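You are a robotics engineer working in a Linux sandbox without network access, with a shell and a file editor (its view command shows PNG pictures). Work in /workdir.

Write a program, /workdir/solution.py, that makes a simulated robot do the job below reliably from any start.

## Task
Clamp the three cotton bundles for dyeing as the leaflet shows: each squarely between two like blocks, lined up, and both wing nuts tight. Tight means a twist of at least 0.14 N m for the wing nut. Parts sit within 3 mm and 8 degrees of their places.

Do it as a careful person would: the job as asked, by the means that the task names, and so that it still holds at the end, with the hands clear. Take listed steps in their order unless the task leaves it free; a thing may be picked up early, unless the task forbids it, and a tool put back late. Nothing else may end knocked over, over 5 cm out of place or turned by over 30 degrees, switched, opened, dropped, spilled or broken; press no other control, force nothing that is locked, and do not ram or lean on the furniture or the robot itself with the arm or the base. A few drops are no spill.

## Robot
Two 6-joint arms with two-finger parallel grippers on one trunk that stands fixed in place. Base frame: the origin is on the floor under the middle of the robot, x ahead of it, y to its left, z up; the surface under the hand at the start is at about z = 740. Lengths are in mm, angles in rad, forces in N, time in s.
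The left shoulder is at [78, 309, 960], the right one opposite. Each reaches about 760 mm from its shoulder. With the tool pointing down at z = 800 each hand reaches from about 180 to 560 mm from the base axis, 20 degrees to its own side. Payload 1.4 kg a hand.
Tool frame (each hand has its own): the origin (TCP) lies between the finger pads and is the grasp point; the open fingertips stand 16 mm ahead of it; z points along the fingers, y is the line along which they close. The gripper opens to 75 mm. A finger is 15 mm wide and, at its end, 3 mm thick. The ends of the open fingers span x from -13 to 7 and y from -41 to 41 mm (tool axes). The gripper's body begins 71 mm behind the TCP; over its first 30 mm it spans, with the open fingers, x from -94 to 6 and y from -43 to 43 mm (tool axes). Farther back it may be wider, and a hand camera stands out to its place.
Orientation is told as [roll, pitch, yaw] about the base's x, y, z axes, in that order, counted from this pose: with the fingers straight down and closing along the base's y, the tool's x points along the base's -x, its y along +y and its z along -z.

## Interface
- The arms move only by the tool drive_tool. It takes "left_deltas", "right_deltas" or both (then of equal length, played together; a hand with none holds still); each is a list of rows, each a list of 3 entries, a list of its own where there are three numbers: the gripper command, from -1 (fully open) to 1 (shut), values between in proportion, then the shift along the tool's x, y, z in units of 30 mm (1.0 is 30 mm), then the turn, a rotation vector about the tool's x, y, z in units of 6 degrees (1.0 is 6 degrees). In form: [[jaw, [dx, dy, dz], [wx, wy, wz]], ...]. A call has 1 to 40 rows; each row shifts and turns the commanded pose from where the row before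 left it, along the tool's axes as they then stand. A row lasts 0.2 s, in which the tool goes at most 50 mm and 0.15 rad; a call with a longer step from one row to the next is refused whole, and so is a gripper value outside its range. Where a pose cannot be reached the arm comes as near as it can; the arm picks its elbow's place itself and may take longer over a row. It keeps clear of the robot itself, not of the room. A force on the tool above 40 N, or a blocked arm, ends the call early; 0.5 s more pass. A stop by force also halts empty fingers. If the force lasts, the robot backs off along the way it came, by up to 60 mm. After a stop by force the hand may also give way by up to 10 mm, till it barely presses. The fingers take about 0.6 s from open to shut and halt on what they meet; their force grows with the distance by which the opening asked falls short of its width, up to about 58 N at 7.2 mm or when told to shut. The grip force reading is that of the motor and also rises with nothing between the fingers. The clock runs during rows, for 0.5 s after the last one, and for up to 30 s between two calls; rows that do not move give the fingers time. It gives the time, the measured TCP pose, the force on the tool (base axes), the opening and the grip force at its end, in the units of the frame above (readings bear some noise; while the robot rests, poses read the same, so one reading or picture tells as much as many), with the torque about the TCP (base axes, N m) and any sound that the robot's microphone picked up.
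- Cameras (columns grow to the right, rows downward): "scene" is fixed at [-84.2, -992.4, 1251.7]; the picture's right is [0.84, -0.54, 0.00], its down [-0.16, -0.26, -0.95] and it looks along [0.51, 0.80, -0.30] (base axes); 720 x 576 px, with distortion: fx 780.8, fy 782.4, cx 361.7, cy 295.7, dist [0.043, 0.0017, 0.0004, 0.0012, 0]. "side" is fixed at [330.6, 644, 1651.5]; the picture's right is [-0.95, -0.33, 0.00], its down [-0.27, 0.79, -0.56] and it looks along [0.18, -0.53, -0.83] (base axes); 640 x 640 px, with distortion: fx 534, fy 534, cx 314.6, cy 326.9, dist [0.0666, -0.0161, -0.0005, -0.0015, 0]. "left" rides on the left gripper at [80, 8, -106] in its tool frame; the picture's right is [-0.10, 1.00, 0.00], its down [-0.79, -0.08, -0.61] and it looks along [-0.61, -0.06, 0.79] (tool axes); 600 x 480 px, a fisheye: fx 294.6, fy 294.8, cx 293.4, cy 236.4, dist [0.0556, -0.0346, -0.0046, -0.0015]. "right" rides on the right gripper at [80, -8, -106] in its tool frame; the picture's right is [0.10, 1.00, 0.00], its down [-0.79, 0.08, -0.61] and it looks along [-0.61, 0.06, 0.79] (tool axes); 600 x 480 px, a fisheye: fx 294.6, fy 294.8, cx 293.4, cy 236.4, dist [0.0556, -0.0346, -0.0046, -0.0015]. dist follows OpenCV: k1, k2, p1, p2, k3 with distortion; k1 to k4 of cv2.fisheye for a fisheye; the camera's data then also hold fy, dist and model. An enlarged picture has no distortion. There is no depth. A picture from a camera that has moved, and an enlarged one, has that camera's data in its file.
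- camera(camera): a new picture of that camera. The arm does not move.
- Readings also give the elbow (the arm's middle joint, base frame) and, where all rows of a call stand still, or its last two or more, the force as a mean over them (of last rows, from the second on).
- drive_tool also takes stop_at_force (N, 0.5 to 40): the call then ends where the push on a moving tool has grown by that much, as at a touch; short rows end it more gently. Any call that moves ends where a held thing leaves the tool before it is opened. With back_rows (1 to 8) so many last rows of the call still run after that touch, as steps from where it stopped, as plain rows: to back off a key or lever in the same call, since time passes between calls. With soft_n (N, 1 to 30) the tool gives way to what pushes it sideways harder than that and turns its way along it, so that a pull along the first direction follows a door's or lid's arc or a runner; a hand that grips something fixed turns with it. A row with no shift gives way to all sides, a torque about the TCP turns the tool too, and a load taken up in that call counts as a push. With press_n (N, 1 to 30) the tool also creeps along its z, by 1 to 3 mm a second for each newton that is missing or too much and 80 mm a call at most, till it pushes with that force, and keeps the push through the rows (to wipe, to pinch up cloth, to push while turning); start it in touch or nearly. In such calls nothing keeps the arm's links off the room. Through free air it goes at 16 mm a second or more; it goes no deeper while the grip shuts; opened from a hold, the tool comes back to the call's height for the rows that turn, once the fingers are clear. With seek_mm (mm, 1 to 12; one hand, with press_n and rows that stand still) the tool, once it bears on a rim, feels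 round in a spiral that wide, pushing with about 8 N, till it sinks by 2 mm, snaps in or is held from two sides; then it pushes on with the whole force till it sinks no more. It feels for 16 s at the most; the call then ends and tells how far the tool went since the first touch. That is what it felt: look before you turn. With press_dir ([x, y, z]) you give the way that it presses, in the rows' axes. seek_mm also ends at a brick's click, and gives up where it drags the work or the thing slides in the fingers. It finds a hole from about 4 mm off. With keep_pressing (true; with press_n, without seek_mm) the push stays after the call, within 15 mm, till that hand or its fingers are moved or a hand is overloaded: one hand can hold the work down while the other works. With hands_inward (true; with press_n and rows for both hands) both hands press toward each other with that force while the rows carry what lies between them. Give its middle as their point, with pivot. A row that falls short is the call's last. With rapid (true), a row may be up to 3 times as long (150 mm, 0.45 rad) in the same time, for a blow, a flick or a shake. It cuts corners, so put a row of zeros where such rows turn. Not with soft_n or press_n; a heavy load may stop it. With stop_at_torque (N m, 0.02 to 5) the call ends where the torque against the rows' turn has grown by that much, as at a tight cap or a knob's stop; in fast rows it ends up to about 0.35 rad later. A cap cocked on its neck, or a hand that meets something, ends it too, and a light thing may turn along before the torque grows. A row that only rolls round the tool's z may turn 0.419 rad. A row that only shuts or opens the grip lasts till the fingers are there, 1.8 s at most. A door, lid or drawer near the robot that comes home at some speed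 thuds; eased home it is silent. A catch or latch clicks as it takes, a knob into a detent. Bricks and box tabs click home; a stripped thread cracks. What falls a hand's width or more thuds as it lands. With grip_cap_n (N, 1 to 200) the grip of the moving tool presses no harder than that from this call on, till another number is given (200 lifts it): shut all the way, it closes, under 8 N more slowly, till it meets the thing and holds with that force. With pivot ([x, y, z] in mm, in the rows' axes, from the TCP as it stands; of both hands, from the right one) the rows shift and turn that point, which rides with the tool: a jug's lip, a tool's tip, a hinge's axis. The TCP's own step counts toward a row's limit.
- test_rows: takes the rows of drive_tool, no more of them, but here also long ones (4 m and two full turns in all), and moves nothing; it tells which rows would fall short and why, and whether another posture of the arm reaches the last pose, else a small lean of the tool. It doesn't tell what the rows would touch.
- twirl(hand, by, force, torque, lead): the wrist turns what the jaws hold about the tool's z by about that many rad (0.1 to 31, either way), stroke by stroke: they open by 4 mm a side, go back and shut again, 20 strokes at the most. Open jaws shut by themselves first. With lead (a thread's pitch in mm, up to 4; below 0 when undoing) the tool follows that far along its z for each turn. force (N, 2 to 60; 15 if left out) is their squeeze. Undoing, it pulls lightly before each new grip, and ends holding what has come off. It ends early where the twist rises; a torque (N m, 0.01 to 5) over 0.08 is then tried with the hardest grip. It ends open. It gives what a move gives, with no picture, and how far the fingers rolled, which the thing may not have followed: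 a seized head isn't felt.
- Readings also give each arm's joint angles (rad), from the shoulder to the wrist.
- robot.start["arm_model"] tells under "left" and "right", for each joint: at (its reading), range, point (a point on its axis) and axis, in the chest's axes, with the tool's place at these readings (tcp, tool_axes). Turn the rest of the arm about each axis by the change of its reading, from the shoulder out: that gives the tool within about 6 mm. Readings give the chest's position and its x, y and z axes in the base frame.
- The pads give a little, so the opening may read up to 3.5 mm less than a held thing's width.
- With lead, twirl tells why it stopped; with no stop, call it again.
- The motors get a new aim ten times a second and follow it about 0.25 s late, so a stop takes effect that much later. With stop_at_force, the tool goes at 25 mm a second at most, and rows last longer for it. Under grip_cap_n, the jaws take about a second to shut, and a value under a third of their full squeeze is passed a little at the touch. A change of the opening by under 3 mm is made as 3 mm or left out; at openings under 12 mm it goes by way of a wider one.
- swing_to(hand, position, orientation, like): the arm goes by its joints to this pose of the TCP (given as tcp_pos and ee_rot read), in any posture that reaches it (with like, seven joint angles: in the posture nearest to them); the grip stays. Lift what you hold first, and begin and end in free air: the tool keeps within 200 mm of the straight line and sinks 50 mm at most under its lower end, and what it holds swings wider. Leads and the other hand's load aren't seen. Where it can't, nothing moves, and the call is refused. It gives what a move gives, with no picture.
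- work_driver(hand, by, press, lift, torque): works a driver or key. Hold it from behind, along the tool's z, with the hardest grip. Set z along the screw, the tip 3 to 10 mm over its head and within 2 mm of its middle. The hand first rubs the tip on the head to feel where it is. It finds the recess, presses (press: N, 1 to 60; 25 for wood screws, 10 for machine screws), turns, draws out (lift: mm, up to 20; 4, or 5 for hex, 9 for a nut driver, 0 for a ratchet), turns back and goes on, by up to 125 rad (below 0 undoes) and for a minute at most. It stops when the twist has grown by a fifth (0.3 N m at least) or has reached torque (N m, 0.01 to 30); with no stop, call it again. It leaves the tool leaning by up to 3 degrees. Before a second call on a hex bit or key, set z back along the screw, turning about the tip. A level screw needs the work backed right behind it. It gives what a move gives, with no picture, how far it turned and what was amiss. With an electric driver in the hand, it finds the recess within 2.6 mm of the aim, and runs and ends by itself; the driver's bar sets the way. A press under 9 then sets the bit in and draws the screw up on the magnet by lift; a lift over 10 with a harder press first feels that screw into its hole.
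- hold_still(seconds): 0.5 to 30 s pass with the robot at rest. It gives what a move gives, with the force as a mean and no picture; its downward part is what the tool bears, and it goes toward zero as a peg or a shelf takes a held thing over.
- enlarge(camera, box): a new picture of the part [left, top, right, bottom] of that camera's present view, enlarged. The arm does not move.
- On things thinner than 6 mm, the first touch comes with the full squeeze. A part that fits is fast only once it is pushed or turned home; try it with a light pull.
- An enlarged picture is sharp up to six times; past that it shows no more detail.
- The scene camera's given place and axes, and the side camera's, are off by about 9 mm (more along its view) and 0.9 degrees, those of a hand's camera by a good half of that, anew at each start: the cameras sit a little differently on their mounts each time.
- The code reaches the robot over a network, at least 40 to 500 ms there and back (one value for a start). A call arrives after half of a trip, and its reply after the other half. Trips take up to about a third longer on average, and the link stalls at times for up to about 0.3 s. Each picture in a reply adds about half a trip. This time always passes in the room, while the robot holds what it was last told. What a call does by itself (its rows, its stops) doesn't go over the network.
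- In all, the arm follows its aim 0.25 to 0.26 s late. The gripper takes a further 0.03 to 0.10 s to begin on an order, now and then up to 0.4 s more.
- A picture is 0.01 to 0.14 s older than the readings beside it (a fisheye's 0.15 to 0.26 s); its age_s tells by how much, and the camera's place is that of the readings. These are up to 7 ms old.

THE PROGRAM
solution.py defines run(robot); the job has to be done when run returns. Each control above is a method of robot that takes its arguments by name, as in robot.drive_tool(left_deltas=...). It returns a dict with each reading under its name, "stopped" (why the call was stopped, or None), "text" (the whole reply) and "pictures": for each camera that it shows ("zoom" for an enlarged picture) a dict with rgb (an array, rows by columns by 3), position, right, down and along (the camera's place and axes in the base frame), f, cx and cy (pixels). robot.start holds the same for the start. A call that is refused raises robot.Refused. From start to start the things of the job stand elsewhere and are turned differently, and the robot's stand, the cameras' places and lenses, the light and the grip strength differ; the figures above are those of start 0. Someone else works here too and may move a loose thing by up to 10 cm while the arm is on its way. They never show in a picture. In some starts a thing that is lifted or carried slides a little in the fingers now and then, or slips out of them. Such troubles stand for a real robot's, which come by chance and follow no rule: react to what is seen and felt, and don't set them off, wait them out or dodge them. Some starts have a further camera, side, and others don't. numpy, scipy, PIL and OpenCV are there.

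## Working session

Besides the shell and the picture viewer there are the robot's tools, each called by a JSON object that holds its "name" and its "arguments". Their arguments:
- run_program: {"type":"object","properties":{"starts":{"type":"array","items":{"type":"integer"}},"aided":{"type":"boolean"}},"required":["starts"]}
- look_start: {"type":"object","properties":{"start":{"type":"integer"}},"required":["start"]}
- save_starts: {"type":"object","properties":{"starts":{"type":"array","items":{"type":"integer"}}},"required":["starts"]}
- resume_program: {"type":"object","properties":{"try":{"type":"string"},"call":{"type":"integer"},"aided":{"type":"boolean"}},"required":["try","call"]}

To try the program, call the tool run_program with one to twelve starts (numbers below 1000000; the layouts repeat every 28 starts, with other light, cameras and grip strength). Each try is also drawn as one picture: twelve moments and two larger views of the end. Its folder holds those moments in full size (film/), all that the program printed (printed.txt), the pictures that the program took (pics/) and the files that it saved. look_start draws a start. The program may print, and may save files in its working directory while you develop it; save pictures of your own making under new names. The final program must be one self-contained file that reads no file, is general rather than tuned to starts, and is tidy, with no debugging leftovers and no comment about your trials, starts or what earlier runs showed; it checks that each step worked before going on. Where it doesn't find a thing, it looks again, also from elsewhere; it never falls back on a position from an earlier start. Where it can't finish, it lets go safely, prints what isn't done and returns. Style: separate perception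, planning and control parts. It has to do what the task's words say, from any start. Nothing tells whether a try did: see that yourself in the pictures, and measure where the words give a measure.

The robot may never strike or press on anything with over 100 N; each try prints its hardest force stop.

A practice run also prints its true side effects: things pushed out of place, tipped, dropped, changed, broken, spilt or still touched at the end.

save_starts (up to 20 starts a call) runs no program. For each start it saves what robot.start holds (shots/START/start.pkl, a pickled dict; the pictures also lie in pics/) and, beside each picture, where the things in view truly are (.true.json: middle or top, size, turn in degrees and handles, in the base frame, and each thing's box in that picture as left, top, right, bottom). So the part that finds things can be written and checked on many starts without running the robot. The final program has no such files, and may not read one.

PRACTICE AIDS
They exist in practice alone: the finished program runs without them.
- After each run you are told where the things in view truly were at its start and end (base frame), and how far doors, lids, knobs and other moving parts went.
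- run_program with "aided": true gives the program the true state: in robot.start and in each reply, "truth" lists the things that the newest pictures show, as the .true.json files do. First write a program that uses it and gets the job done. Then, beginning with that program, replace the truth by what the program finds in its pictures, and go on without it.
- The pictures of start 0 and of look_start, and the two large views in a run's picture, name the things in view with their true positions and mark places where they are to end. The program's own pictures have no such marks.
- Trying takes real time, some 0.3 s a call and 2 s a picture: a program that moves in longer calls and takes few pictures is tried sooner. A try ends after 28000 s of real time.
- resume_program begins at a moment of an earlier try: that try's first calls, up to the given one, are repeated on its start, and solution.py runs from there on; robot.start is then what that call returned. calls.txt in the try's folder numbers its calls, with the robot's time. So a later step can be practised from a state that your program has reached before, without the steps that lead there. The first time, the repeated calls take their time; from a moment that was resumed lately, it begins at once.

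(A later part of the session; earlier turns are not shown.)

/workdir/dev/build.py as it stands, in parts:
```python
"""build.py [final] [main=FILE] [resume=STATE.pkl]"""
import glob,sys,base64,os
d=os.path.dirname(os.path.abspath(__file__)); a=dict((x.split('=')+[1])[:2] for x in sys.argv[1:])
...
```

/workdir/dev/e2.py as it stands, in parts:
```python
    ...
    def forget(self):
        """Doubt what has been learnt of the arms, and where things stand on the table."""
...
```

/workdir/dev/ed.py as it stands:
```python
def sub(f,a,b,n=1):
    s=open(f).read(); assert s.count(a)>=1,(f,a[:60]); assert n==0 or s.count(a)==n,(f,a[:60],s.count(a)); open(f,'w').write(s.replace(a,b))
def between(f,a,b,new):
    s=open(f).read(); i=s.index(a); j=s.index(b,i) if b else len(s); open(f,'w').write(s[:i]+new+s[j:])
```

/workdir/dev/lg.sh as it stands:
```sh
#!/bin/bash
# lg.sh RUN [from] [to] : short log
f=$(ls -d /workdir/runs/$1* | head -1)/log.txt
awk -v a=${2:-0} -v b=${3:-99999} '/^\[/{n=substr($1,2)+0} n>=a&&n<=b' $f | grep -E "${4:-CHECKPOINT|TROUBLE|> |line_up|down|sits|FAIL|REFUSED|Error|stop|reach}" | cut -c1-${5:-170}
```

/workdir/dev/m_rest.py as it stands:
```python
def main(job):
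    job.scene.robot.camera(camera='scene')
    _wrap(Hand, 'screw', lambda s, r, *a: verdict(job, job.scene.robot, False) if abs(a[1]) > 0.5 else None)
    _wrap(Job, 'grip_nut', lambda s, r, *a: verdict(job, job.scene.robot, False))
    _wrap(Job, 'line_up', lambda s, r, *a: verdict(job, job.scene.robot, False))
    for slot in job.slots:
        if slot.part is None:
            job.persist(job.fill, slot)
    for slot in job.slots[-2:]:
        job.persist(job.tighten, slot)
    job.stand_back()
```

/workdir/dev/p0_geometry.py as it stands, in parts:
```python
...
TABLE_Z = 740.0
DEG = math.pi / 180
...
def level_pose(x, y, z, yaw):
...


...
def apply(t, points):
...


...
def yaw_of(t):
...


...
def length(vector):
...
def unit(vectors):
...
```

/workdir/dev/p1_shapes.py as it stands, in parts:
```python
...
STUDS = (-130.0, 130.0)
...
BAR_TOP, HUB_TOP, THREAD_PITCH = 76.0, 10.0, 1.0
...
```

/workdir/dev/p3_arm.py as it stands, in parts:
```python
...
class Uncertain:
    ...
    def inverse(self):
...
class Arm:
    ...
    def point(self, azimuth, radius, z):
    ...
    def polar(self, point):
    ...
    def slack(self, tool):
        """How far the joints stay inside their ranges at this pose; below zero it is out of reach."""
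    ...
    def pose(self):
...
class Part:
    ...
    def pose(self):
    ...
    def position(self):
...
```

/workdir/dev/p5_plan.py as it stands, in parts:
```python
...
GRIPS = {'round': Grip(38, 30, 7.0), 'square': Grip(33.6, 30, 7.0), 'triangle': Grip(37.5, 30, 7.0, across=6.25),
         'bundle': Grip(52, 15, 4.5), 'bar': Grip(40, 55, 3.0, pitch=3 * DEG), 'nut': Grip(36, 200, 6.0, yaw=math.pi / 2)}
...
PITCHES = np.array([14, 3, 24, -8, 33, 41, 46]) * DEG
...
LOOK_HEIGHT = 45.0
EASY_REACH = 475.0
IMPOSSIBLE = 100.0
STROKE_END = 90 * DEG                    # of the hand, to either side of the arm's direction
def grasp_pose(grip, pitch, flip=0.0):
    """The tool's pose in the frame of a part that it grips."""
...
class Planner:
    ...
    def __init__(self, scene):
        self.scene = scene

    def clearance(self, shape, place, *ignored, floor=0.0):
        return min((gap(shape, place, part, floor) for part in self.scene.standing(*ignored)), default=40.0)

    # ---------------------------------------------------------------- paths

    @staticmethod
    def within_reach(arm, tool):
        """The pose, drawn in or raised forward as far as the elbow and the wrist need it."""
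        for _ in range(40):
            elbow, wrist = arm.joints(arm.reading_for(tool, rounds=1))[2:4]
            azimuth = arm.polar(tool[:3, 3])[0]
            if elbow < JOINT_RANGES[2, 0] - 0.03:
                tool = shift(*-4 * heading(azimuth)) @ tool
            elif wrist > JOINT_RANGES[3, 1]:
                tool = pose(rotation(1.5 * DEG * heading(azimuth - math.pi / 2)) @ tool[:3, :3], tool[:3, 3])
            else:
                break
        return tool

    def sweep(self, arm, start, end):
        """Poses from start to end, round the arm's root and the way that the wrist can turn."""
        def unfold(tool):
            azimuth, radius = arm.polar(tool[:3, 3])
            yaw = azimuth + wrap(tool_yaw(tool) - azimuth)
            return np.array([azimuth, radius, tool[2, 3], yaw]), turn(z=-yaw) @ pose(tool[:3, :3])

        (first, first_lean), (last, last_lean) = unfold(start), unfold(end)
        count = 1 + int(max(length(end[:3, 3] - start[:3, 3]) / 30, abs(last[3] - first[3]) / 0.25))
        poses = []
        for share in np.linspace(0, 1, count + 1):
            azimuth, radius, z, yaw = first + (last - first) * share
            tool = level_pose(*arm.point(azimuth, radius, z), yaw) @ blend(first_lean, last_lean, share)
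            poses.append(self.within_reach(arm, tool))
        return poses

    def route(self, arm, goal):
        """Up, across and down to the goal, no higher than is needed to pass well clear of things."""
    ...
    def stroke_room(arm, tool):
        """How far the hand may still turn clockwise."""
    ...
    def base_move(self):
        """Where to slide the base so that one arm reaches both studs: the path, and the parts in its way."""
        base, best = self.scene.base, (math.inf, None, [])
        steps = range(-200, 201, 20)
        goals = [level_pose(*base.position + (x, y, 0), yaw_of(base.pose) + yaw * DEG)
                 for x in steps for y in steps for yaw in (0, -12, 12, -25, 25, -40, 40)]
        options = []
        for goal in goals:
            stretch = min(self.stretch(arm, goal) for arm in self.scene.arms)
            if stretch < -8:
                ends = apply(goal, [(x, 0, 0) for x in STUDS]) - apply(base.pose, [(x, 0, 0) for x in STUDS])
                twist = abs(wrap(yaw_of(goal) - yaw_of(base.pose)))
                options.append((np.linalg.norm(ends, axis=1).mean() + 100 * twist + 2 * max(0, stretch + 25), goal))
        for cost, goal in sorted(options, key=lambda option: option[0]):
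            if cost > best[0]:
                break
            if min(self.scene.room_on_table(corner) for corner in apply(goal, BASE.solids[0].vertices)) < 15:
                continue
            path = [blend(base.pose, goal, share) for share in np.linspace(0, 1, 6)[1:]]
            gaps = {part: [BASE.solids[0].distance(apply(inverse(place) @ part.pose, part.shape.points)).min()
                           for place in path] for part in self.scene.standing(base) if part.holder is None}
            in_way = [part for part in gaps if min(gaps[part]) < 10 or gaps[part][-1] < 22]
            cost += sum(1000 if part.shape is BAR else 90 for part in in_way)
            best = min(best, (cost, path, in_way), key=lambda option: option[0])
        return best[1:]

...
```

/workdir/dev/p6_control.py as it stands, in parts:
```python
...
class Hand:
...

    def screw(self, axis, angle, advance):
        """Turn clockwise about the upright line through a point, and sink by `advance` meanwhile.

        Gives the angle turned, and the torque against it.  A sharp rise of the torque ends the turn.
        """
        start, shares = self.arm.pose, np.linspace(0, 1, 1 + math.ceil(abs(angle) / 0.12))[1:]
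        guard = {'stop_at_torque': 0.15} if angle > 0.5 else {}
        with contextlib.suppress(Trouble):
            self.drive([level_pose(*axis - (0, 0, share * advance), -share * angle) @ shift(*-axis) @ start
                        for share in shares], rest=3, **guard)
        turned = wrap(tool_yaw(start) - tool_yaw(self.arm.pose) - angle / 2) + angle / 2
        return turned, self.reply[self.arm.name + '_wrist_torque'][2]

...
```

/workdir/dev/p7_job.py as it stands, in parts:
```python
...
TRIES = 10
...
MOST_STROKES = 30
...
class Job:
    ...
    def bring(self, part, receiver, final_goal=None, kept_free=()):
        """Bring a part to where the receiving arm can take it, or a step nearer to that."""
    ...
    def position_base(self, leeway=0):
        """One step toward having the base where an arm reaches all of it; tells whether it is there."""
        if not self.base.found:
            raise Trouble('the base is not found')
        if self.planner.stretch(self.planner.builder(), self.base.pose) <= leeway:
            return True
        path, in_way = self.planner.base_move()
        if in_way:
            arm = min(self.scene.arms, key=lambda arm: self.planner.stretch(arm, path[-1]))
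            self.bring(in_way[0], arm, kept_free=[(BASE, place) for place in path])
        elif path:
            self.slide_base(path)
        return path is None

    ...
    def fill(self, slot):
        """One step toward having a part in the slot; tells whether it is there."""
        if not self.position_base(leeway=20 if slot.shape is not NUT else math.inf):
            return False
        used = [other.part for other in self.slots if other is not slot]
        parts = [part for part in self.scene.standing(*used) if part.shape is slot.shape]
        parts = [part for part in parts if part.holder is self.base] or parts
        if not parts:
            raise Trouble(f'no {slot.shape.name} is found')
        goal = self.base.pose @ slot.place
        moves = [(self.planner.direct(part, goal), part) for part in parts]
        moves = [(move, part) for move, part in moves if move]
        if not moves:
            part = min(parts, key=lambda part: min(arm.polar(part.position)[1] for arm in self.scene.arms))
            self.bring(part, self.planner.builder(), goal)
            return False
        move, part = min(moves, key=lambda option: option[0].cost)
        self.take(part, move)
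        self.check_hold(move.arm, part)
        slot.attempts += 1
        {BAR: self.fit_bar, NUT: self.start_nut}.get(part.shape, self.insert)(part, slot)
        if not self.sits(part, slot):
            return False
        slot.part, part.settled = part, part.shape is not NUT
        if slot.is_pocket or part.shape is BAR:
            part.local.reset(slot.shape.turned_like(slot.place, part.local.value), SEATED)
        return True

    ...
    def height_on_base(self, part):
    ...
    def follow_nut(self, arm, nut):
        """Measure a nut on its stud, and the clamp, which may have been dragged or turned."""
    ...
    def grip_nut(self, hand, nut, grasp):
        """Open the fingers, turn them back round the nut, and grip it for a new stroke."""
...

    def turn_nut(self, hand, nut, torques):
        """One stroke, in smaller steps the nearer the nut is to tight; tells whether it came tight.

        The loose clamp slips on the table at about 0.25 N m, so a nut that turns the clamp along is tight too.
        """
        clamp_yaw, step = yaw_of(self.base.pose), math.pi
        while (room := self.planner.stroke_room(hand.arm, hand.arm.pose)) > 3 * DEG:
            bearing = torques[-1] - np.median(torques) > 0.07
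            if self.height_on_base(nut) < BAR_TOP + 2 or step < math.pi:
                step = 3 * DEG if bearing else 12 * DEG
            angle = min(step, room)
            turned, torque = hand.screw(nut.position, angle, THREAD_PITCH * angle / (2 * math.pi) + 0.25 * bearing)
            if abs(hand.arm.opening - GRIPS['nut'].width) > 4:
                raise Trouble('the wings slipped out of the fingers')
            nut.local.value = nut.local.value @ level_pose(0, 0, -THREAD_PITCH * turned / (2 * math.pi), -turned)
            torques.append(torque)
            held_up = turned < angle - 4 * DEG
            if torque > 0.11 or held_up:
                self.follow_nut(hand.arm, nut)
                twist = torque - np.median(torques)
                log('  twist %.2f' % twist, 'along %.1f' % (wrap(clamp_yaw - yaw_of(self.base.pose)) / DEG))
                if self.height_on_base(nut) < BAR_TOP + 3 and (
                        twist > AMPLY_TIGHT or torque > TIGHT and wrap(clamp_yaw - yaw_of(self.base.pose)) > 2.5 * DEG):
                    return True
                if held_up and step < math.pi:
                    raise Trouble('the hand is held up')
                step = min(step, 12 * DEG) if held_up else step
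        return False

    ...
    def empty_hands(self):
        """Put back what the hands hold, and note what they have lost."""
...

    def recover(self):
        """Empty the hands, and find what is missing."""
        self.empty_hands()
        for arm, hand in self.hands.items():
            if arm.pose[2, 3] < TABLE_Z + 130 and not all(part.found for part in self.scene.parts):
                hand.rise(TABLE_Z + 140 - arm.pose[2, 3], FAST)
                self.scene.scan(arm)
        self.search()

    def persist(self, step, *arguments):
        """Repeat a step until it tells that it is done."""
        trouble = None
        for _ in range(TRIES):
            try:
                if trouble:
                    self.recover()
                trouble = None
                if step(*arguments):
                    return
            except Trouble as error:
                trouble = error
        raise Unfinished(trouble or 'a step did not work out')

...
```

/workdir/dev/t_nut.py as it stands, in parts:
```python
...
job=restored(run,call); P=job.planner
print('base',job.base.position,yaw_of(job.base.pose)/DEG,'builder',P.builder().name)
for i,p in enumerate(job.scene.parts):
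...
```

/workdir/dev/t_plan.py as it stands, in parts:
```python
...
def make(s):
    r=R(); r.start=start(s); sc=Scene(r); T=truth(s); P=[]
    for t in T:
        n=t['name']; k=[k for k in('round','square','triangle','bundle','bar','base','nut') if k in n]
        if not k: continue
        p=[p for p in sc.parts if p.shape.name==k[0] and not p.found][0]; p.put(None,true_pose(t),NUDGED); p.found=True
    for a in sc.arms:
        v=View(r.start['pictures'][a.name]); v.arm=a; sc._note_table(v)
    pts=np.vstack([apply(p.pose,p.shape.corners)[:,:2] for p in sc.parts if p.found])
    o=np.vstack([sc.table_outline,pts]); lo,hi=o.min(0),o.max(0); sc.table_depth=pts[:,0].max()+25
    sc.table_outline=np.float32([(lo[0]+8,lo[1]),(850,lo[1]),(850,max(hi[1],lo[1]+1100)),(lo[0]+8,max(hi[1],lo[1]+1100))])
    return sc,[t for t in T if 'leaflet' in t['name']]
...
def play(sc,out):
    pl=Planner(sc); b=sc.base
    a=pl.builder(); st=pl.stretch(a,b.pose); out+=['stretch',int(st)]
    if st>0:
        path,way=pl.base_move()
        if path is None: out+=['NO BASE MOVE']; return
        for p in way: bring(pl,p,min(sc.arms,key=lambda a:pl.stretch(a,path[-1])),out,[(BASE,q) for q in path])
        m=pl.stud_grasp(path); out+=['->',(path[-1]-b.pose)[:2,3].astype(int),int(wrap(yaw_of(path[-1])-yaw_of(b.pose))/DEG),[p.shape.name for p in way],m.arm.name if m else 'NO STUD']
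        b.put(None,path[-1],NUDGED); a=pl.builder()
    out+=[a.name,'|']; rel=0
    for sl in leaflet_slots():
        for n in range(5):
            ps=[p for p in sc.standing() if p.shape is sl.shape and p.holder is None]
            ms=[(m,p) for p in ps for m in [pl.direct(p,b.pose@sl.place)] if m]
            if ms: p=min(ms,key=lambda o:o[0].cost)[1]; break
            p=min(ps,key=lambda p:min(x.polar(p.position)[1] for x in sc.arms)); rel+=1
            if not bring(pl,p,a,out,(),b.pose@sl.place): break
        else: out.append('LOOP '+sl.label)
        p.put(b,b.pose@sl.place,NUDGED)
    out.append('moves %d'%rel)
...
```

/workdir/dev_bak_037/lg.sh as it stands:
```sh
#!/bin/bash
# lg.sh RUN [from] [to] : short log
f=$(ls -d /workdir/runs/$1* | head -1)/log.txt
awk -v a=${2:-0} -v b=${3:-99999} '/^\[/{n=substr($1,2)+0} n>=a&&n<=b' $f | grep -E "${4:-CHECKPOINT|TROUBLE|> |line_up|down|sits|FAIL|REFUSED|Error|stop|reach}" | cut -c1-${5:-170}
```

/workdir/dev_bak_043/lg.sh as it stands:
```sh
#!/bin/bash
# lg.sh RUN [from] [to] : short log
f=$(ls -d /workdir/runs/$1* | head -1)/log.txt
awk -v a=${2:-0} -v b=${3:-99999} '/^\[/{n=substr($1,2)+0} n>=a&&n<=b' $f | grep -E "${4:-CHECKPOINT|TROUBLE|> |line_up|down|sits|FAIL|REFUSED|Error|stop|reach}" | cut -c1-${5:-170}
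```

```bash
cd /workdir/dev; export OMP_NUM_THREADS=1 OPENBLAS_NUM_THREADS=1; cat > e3.py <<'E'
from ed import *
sub('p5_plan.py','EASY_REACH = 475.0\n','')
between('p5_plan.py','''    @staticmethod
    def stretch(''','''            if stretch < -8:''','''    @staticmethod
    def stretch(arm, *base_poses):
        """For each pose of the base, by how much it lies outside the ring in which the arm turns a nut at ease."""
        grasp = grasp_pose(GRIPS['nut'], PITCHES[0])
        for reach in range(475, 410, -5):
            hub = arm.point(0.0, reach, TABLE_Z + BAR_TOP + 30)
            if min(arm.slack(level_pose(*hub, yaw) @ grasp) for yaw in (0.0, math.pi)) > 0.09:
                break
        radii = np.array([[arm.polar(apply(place, (x, 0, 0)))[1] for x in (*STUDS, 0)] for place in base_poses])
        return np.maximum(radii.max(1) - reach, 260 - radii.min(1))

    def builder(self, base_pose):
        """The arm that best reaches the base at this pose."""
        return min(self.scene.arms, key=lambda arm: self.stretch(arm, base_pose)[0])

    def base_move(self):
        """Where to slide the base so that one arm reaches both studs: the path, and the parts in its way."""
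        base, best = self.scene.base, (math.inf, None, [])
        steps = range(-200, 201, 20)
        goals = [level_pose(*base.position + (x, y, 0), yaw_of(base.pose) + yaw * DEG)
                 for x in steps for y in steps for yaw in (0, -12, 12, -25, 25, -40, 40)]
        options = []
        for goal, stretch in zip(goals, np.min([self.stretch(arm, *goals) for arm in self.scene.arms], axis=0)):
''')
sub('p7_job.py','self.planner.stretch(self.planner.builder(), self.base.pose) <= leeway','self.planner.stretch(self.planner.builder(self.base.pose), self.base.pose)[0] <= leeway')
sub('p7_job.py','''            arm = min(self.scene.arms, key=lambda arm: self.planner.stretch(arm, path[-1]))
            self.bring(in_way[0], arm, kept_free''','''            self.bring(in_way[0], self.planner.builder(path[-1]), kept_free''')
sub('p7_job.py','self.bring(part, self.planner.builder(), goal)','self.bring(part, self.planner.builder(self.base.pose), goal)')
sub('p7_job.py','leeway=20 if','leeway=12 if')
sub('t_plan.py','a=pl.builder(); st=pl.stretch(a,b.pose)','a=pl.builder(b.pose); st=pl.stretch(a,b.pose)[0]')
sub('t_plan.py','min(sc.arms,key=lambda a:pl.stretch(a,path[-1]))','pl.builder(path[-1])')
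sub('t_plan.py','a=pl.builder()\n','a=pl.builder(b.pose)\n')
sub('t_plan.py',"    for a in sc.arms:\n        v=View","    for a in sc.arms: a.errors.value[3]=float(os.environ.get('W',0))*DEG\n    for a in sc.arms:\n        v=View")
sub('t_nut.py','P.builder()','P.builder(job.base.pose)')
# strokes
sub('p6_control.py','''    def screw(self, axis, angle, advance):
        """Turn clockwise about the upright line through a point, and sink by `advance` meanwhile.
''','''    def screw(self, axis, angle, advance, sideways=(0.0, 0.0)):
        """Turn clockwise about the upright line through a point, which meanwhile sinks and shifts sideways.
''')
sub('p6_control.py','level_pose(*axis - (0, 0, share * advance), -share * angle)','level_pose(*axis + share * np.r_[sideways, -advance], -share * angle)')
between('p7_job.py','    def turn_nut(','            if abs(hand.arm.opening - GRIPS','''    def turn_nut(self, hand, nut, home, torques):
        """One stroke, in smaller steps the nearer the nut is to tight; tells whether it came tight.

        The loose clamp slips on the table at about 0.25 N m, so a nut that turns the clamp along is tight too.
        A hand that keeps pulling one way rocks the clamp till the stacks creep, so the stroke draws toward home.
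        """
        clamp_yaw, step = yaw_of(self.base.pose), math.pi
        hub, aim = apply(inverse(hand.arm.pose), nut.position), nut.position[:2]
        homeward = unit(home - aim) * min(1.2 * length(home - aim), 3.0)
        while (room := self.planner.stroke_room(hand.arm, hand.arm.pose)) > 3 * DEG:
            bearing = torques[-1] - np.median(torques) > 0.07
            if self.height_on_base(nut) < BAR_TOP + 2 or step < math.pi:
                step = 3 * DEG if bearing else 12 * DEG
            angle, axis = min(step, room), apply(hand.arm.pose, hub)
            aim = aim + homeward * angle / math.pi
            turned, torque = hand.screw(axis, angle, THREAD_PITCH * angle / (2 * math.pi) + 0.25 * bearing, aim - axis[:2])
''')
sub('p7_job.py','''        self.follow_nut(hand.arm, nut)
        for _ in range(MOST_STROKES):
            self.grip_nut(hand, nut, move.grasp)
            if self.turn_nut(hand, nut, torques):''','''        self.follow_nut(hand.arm, nut)
        home = nut.position[:2]
        for _ in range(MOST_STROKES):
            self.grip_nut(hand, nut, move.grasp)
            if self.turn_nut(hand, nut, home, torques):''')
sub('p7_job.py','''        trouble = None
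        for _ in range(TRIES):
            try:
                if trouble:
                    self.recover()
''','''        trouble = None
        for count in range(TRIES):
            try:
                if trouble:
                    self.recover(afresh=count in (4, 7))
''')
sub('p7_job.py','''    def recover(self):
        """Empty the hands, and find what is missing."""
        self.empty_hands()
''','''    def recover(self, afresh):
        """Empty the hands, and find what is missing, or else everything afresh."""
        self.empty_hands()
        if afresh:
            self.scene.forget()
''')
E
python e3.py; (W=-7 timeout 560 python t_plan.py $(seq 0 13) > w1.txt 2>&1 &  W=-7 timeout 560 python t_plan.py $(seq 14 27) > w2.txt 2>&1; wait); cat w1.txt w2.txt | cut -c1-220; python build.py main=m_rest.py resume=../runs/043_start45/state_0511.pkl
```

```text
0 stretch 61 -> [-60   0] -24 [] left left | bar~r[-130  300] tilt24 roll-85(3s) moves 4 9s
1 stretch 108 -> [-120   20] 0 ['bundle', 'bundle'] right right | bar~l[-40   0] tilt3 roll-85(0s) bar>l[340 100]90(1s) moves 7 9s
2 stretch 93 -> [-40  39] -40 ['round'] left left | bar~l[-140  180] tilt36 roll86(6s) moves 4 10s
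3 stretch 44 -> [-60   0] -12 [] left left | bar~l[-130   60] tilt26 roll85(0s) moves 5 5s
4 stretch 62 -> [ 0 80] -24 ['round'] left left | bundle~l[-130  180] tilt48 roll87(25s) bar~l[-120  -80] tilt29 roll86(0s) moves 5 30s
5 stretch -78 left | moves 0 3s
6 stretch -10 left | bar~l[ -90 -300] tilt11 roll-85(1s) bar>r[380  60]105(1s) moves 5 5s
7 stretch -48 left | moves 1 3s
8 stretch 64 -> [  0 100] -12 ['round'] left left | bar~r[-60 160] tilt18 roll-85(1s) moves 2 7s
9 stretch -58 left | moves 0 3s
10 stretch 34 -> [-20 -20] -24 [] left left | bar~l[-120  160] tilt21 roll85(0s) moves 5 7s
11 stretch 32 -> [ 39 100] -39 ['round'] left left | moves 2 6s
12 stretch 115 -> [-100   60] -12 ['triangle'] right left | moves 3 5s
13 stretch 26 -> [20 20] -12 [] left left | moves 0 4s
14 stretch 56 -> [-60  20] -12 ['bundle'] left left | bar~r[-70 160] tilt18 roll-85(3s) moves 2 8s
15 stretch 62 -> [-60   0] -24 [] right left | bar~l[-70  20] tilt11 roll-85(1s) moves 3 7s
16 stretch 4 -> [-20   0] -12 [] right left | moves 0 4s
17 stretch 53 -> [-40   0] -24 [] left left | square~l[-160  -80] tilt29 roll86(5s) bar~l[-120   40] tilt21 roll85(1s) moves 6 11s
18 stretch 105 -> [-39  80] -24 ['round', 'round'] right left | bar~l[-60   0] tilt14 roll85(0s) moves 5 7s
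19 stretch 10 -> [-20   0] 12 [] left left | bar~l[ -90 -160] tilt33 roll86(4s) moves 3 8s
20 stretch 80 -> [-20  99] -24 ['round'] left left | bar~l[-90  80] tilt21 roll-85(1s) moves 2 6s
21 stretch -24 left | moves 0 3s
22 stretch -30 left | bar~l[-50 -20] tilt8 roll85(0s) moves 3 3s
23 stretch 117 NO BASE MOVE 0s
24 stretch 113 NO BASE MOVE 0s
25 stretch 125 -> [-40 100] -24 ['round', 'round', 'triangle'] right left | square~l[-140 -100] tilt33 roll86(0s) bar~l[-120 -300] tilt21 roll-85(1s) bar>r[520  40]75(1s) moves 8 10s
26 stretch 26 -> [-20  40] 40 ['triangle'] left left | moves 1 5s
27 stretch 68 -> [-79  40] 0 ['bundle'] left left | bar~r[-90 240] tilt21 roll-85(3s) moves 3 9s
2316 lines
```

```bash
cd /workdir/dev; export OMP_NUM_THREADS=1 OPENBLAS_NUM_THREADS=1; python - <<'E'
from ed import *
sub('p5_plan.py','for yaw in (0, -12, 12, -25, 25, -40, 40)]','for yaw in (0, -12, 12, -25, 25, -40, 40, -55, 55)]')
E
W=-7 python t_plan.py 23 24 25; W=-11 python t_plan.py 23 24 25 1 12;  python build.py main=m_rest.py resume=../runs/043_start45/state_0511.pkl
```

```text
23 stretch 117 bar>l[380 500]75(1s) -> [-40  80] 54 ['triangle', 'bar'] left left | moves 3 6s
24 stretch 113 -> [-40 160] -54 ['round', 'square'] left left | bar~l[-120  220] tilt29 roll-86(1s) moves 6 7s
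25 stretch 125 -> [-40 100] -24 ['round', 'round', 'triangle'] right left | square~l[-140 -100] tilt33 roll86(0s) bar~l[-120 -300] tilt21 roll-85(1s) bar>r[520  40]75(1s) moves 8 9s
23 stretch 137 NO BASE MOVE 1s
24 stretch 133 -> [-40 180] -54 ['round', 'square', 'triangle'] left left | bar~l[-120  240] tilt29 roll86(5s) moves 6 11s
25 stretch 145 -> [-60 160] -12 ['round', 'square', 'round', 'triangle'] left left | square~l[-200   40] tilt33 roll-86(2s) bar~l[-90 160] tilt21 roll-85(1s) moves 7 9s
1 stretch 128 -> [-140  -60] -12 ['bundle', 'bundle', 'bundle'] right right | bar~l[-40   0] tilt3 roll85(0s) bar>l[420  80]105(1s) moves 8 10s
12 stretch 135 -> [-140   80] 0 ['square', 'triangle'] left left | moves 3 6s
2316 lines
```

{"name": "resume_program", "arguments": {"try": "043_start45", "call": 511, "aided": true}}

```text
start 45: the program ran to its end; ended at 1663 s after 290 calls; force stops 0; side effects: none; picture: runs/044_start45/film.png
truly, at the start (base frame, mm): dye clamp base middle [477.0, 258.0, 784.0], turned 129.0 degrees; round resist block middle [378.0, 462.0, 748.0], turned -80.0 degrees; round resist block middle [590.0, 552.0, 748.0], turned -119.0 degrees; folded cotton bundle middle [574.0, 12.0, 750.0], turned 7.0 degrees; square resist block middle [491.0, 569.0, 748.0], turned -90.0 degrees; square resist block middle [624.0, 613.0, 748.0], turned 81.0 degrees; folded cotton bundle middle [606.0, -117.0, 750.0], turned -83.0 degrees; triangle resist block middle [387.0, 660.0, 748.0], turned -54.0 degrees; triangle resist block middle [508.0, 457.0, 748.0], turned -74.0 degrees; folded cotton bundle middle [504.0, -215.0, 750.0], turned -67.0 degrees; clamp bar middle [664.0, 343.0, 746.0], turned -94.0 degrees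; wing nut middle [400.0, 61.0, 750.0], turned -155.0 degrees; wing nut middle [343.0, -76.0, 750.0], turned -69.0 degrees
truly, at the end (base frame, mm): dye clamp base middle [422.0, 256.0, 784.0], turned 113.0 degrees; round resist block middle [452.0, 186.0, 760.0], turned 175.0 degrees; round resist block middle [451.0, 186.0, 796.0], turned -176.0 degrees; folded cotton bundle middle [391.0, 326.0, 778.0], turned -67.0 degrees; square resist block middle [422.0, 255.0, 760.0], turned -67.0 degrees; square resist block middle [422.0, 254.0, 796.0], turned 112.0 degrees; folded cotton bundle middle [422.0, 254.0, 778.0], turned -67.0 degrees; triangle resist block middle [399.0, 323.0, 796.0], turned -128.0 degrees; triangle resist block middle [401.0, 323.0, 760.0], turned -127.0 degrees; folded cotton bundle middle [451.0, 187.0, 778.0], turned -157.0 degrees; clamp bar middle [422.0, 256.0, 810.0], turned 113.0 degrees; wing nut middle [473.0, 136.0, 826.0], turned -31.0 degrees; wing nut middle [371.0, 375.0, 826.0], turned -97.0 degrees; centre medallion middle [455.0, -615.0, 744.0], turned -90.0 degrees; red fabric petal middle [401.0, -715.0, 746.0], turned -88.0 degrees; blue fabric petal middle [506.0, -716.0, 746.0], turned -79.0 degrees
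ro(-0 -0|-0) sq(-1 0|0) tr(-1 0|-0) bu(1 0|0) bu(-2 1|0) bu(1 1|0) ro(0 1|0) sq(-2 1|-1) tr(0 2|-1) ba(0 0|0) nu(-0 -0|826) nu(-1 0|826)
calls 801 sim 1662.0 cpu 45 missing []
```

```bash
cd /workdir/dev; export OMP_NUM_THREADS=1 OPENBLAS_NUM_THREADS=1; ./lg.sh 044_start45 0 9999 '  nut |twist|TROUBLE' 120 | awk '{$3="";print}'; python walk.py 044_start45 8; ./lg.sh 044_start45 0 9999 'true ' 130 | tail -12
```

```text
[515 1018s]  (-130.0 0.0 82.1 yaw 45.0 tilt 0.1) base (420.9 257.5 740.9 yaw 115.0 tilt 0.6)
[518 1023s]  (-130.0 0.0 82.0 yaw 45.2 tilt 0.2) base (420.5 257.2 740.9 yaw 115.2 tilt 0.6)
[526 1044s]  (-130.0 -0.0 81.6 yaw -134.6 tilt 0.2) base (420.6 257.5 740.9 yaw 115.2 tilt 0.6)
[534 1065s]  (-130.0 -0.0 81.0 yaw 46.2 tilt 0.2) base (420.4 258.2 740.9 yaw 115.4 tilt 0.6)
[542 1086s]  (-130.0 -0.1 80.6 yaw -133.3 tilt 0.2) base (420.1 257.7 741.0 yaw 115.3 tilt 0.6)
[551 1110s]  (-130.0 -0.1 80.1 yaw 44.2 tilt 0.3) base (419.1 257.7 741.1 yaw 115.2 tilt 0.6)
[559 1131s]  (-130.0 -0.2 79.9 yaw -134.3 tilt 0.3) base (419.8 257.5 741.0 yaw 115.2 tilt 0.6)
[567 1152s]  (-130.0 -0.2 79.4 yaw 46.3 tilt 0.3) base (419.7 256.8 741.0 yaw 115.2 tilt 0.5)
[576 1175s]  (-130.0 -0.3 78.9 yaw -138.4 tilt 0.3) base (419.6 256.9 741.0 yaw 115.2 tilt 0.5)
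[584 1196s]  (-130.0 -0.3 78.4 yaw 44.1 tilt 0.4) base (419.1 256.5 741.0 yaw 114.9 tilt 0.5)
[592 1218s]  (-130.0 -0.2 77.7 yaw -135.3 tilt 0.4) base (419.4 258.2 741.1 yaw 115.5 tilt 0.5)
[613 1260s]  (-130.0 -0.2 77.3 yaw 45.7 tilt 0.4) base (420.2 258.6 741.1 yaw 115.7 tilt 0.5)
[632 1293s]  (-130.0 -0.3 76.4 yaw -133.8 tilt 0.4) base (420.1 258.6 741.1 yaw 114.9 tilt 0.6)
[632 1293s]  0.16 along 0.8
[635 1302s]  (-130.0 -0.3 76.5 yaw -132.4 tilt 0.4) base (419.4 258.3 741.1 yaw 115.0 tilt 0.5)
[640 1310s]  (-130.0 -0.3 76.6 yaw -134.1 tilt 0.4) base (419.8 258.6 741.0 yaw 114.9 tilt 0.5)
[640 1310s]  0.15 along 0.1
[642 1312s]  (-130.0 -0.3 76.7 yaw -138.3 tilt 0.4) base (419.4 257.4 741.1 yaw 114.8 tilt 0.5)
[642 1312s]  0.23 along 0.3
[644 1316s]  (-130.0 -0.3 76.7 yaw -140.9 tilt 0.4) base (419.2 257.2 741.1 yaw 114.8 tilt 0.5)
[644 1316s]  0.20 along 0.2
[646 1319s]  (-130.0 -0.3 76.7 yaw -144.1 tilt 0.4) base (419.3 257.2 741.1 yaw 114.7 tilt 0.5)
[646 1319s]  0.21 along 0.3
[648 1322s]  (-129.9 -0.3 76.6 yaw -145.7 tilt 0.4) base (419.7 257.4 741.1 yaw 114.6 tilt 0.5)
[648 1322s]  0.40 along 0.5
[653 1332s]  (130.0 -0.0 82.6 yaw -99.0 tilt 0.2) base (420.4 258.1 741.0 yaw 114.4 tilt 0.5)
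[656 1337s]  (130.0 -0.0 82.6 yaw -99.3 tilt 0.2) base (420.6 259.8 740.9 yaw 114.7 tilt 0.5)
[664 1358s]  (130.1 -0.1 82.3 yaw 82.3 tilt 0.3) base (418.7 258.0 740.9 yaw 115.0 tilt 0.5)
[672 1378s]  (130.1 -0.1 81.7 yaw -97.2 tilt 0.3) base (418.7 258.4 741.0 yaw 114.9 tilt 0.5)
[681 1401s]  (130.1 -0.1 81.1 yaw 78.9 tilt 0.2) base (418.7 259.9 740.9 yaw 115.0 tilt 0.5)
[689 1422s]  (130.1 -0.1 80.6 yaw -100.0 tilt 0.2) base (418.5 260.0 740.9 yaw 115.2 tilt 0.5)
[697 1443s]  (130.1 -0.1 80.0 yaw 79.5 tilt 0.2) base (418.3 259.3 740.9 yaw 115.2 tilt 0.5)
[705 1465s]  (130.1 -0.1 79.4 yaw -98.7 tilt 0.2) base (418.4 259.7 740.8 yaw 115.2 tilt 0.5)
[713 1486s]  (130.1 -0.1 78.9 yaw 80.2 tilt 0.2) base (418.2 259.6 740.9 yaw 115.1 tilt 0.5)
[721 1507s]  (130.1 -0.1 78.4 yaw -99.7 tilt 0.2) base (417.4 259.9 740.9 yaw 115.5 tilt 0.5)
[729 1528s]  (130.1 -0.1 77.8 yaw 81.1 tilt 0.2) base (417.4 260.1 740.9 yaw 115.5 tilt 0.5)
[750 1569s]  (130.1 -0.1 77.4 yaw -97.8 tilt 0.2) base (417.5 259.4 740.9 yaw 115.2 tilt 0.6)
[772 1612s]  (130.1 -0.2 77.2 yaw 80.0 tilt 0.2) base (418.7 260.1 740.8 yaw 114.7 tilt 0.6)
[784 1632s]  (130.1 -0.3 77.2 yaw -14.6 tilt 0.3) base (420.1 258.7 740.7 yaw 114.8 tilt 0.4)
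[784 1632s]  0.13 along -0.0
[786 1636s]  (130.1 -0.3 77.0 yaw -16.6 tilt 0.3) base (418.0 258.6 740.9 yaw 114.2 tilt 0.4)
[786 1636s]  0.16 along 0.5
[788 1639s]  (130.1 -0.3 77.1 yaw -19.5 tilt 0.3) base (417.7 258.4 740.9 yaw 114.2 tilt 0.4)
[788 1639s]  0.17 along 0.6
[790 1642s]  (130.1 -0.3 77.1 yaw -22.7 tilt 0.3) base (417.7 257.8 740.9 yaw 114.1 tilt 0.4)
[790 1642s]  0.19 along 0.7
[792 1645s]  (130.1 -0.3 77.1 yaw -26.2 tilt 0.3) base (418.2 257.8 740.9 yaw 114.2 tilt 0.3)
[792 1645s]  0.25 along 0.6
[794 1648s]  (130.1 -0.4 77.1 yaw -29.4 tilt 0.4) base (418.2 258.1 740.9 yaw 114.2 tilt 0.3)
[794 1648s]  0.21 along 0.5
[796 1651s]  (130.1 -0.4 77.1 yaw -30.3 tilt 0.4) base (416.1 257.8 740.9 yaw 113.0 tilt 0.3)
[796 1651s]  0.28 along 1.7
[529.8   1.    0.5  -0.6  -0.    0.5   1.4   0.8  -0.1  -0.8  -0.2 831.1 832. ]
[563.    1.3   0.5  -1.    0.2   0.8   1.6   0.3   0.4  -1.2  -0.4 829.2 832.2]
[614.5   1.2   0.4  -1.1  -0.    0.5   1.3   0.3   0.6  -0.9   0.6 827.  832.1]
[676.4   1.2   0.3  -0.8  -0.2   0.4   2.    0.5   0.5  -0.5  -0.5 826.1 831. ]
[709.    1.1   0.   -0.9  -0.2   0.2   1.5   0.4   0.5  -0.4   0.  826.  829. ]
[757.4   1.1   0.4  -0.9   0.4   0.3   1.6   0.4   0.3  -0.5   0.4 826.  827.2]
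[801 1662s] true lower round block [-0.2 -0.3  0. ] est (0.0 0.0 0.0|0.0 0.0 0.0)
[801 1662s] true lower square block [-0.9  0.4  0. ] est (0.0 0.0 0.0|0.0 0.0 0.0)
[801 1662s] true lower triangle block [-0.7  0.3  0. ] est (0.0 0.0 0.0|0.0 0.0 0.0)
[801 1662s] true bundle on the round block [ 1.2  0.3 -0. ] est (0.4 0.9 0.1|-0.9 0.6 -0.6)
[801 1662s] true bundle on the square block [-1.8  0.8 -0. ] est (-0.8 -1.0 0.4|0.1 0.5 -0.3)
[801 1662s] true bundle on the triangle block [ 0.5  1.2 -0. ] est (-0.7 -0.2 0.2|0.8 -0.5 -0.7)
[801 1662s] true upper round block [ 0.2  0.7 -0. ] est (0.0 0.4 -0.1|-0.3 -0.7 -0.3)
[801 1662s] true upper square block [-1.8  0.8 -0. ] est (-1.2 0.3 0.3|-0.0 0.2 -1.2)
[801 1662s] true upper triangle block [ 0.1  2.  -0. ] est (-0.9 -0.5 0.2|-0.1 -0.0 -0.3)
[801 1662s] true bar [ 0.  0. -0.] est (-0.4 -0.2 -0.1|-0.4 -0.0 -0.0)
[801 1662s] true wing nut by the round blocks [-0.4 -0.1  0.3] est (-0.0 0.3 0.7|-0.4 -0.2 34.4)
[801 1662s] true wing nut by the triangle blocks [-0.5  0.4  0.3] est (0.1 -0.4 1.1|0.4 0.0 -30.3)
```

```bash
cd /workdir/dev; python build.py
```

```text
2302 lines
```

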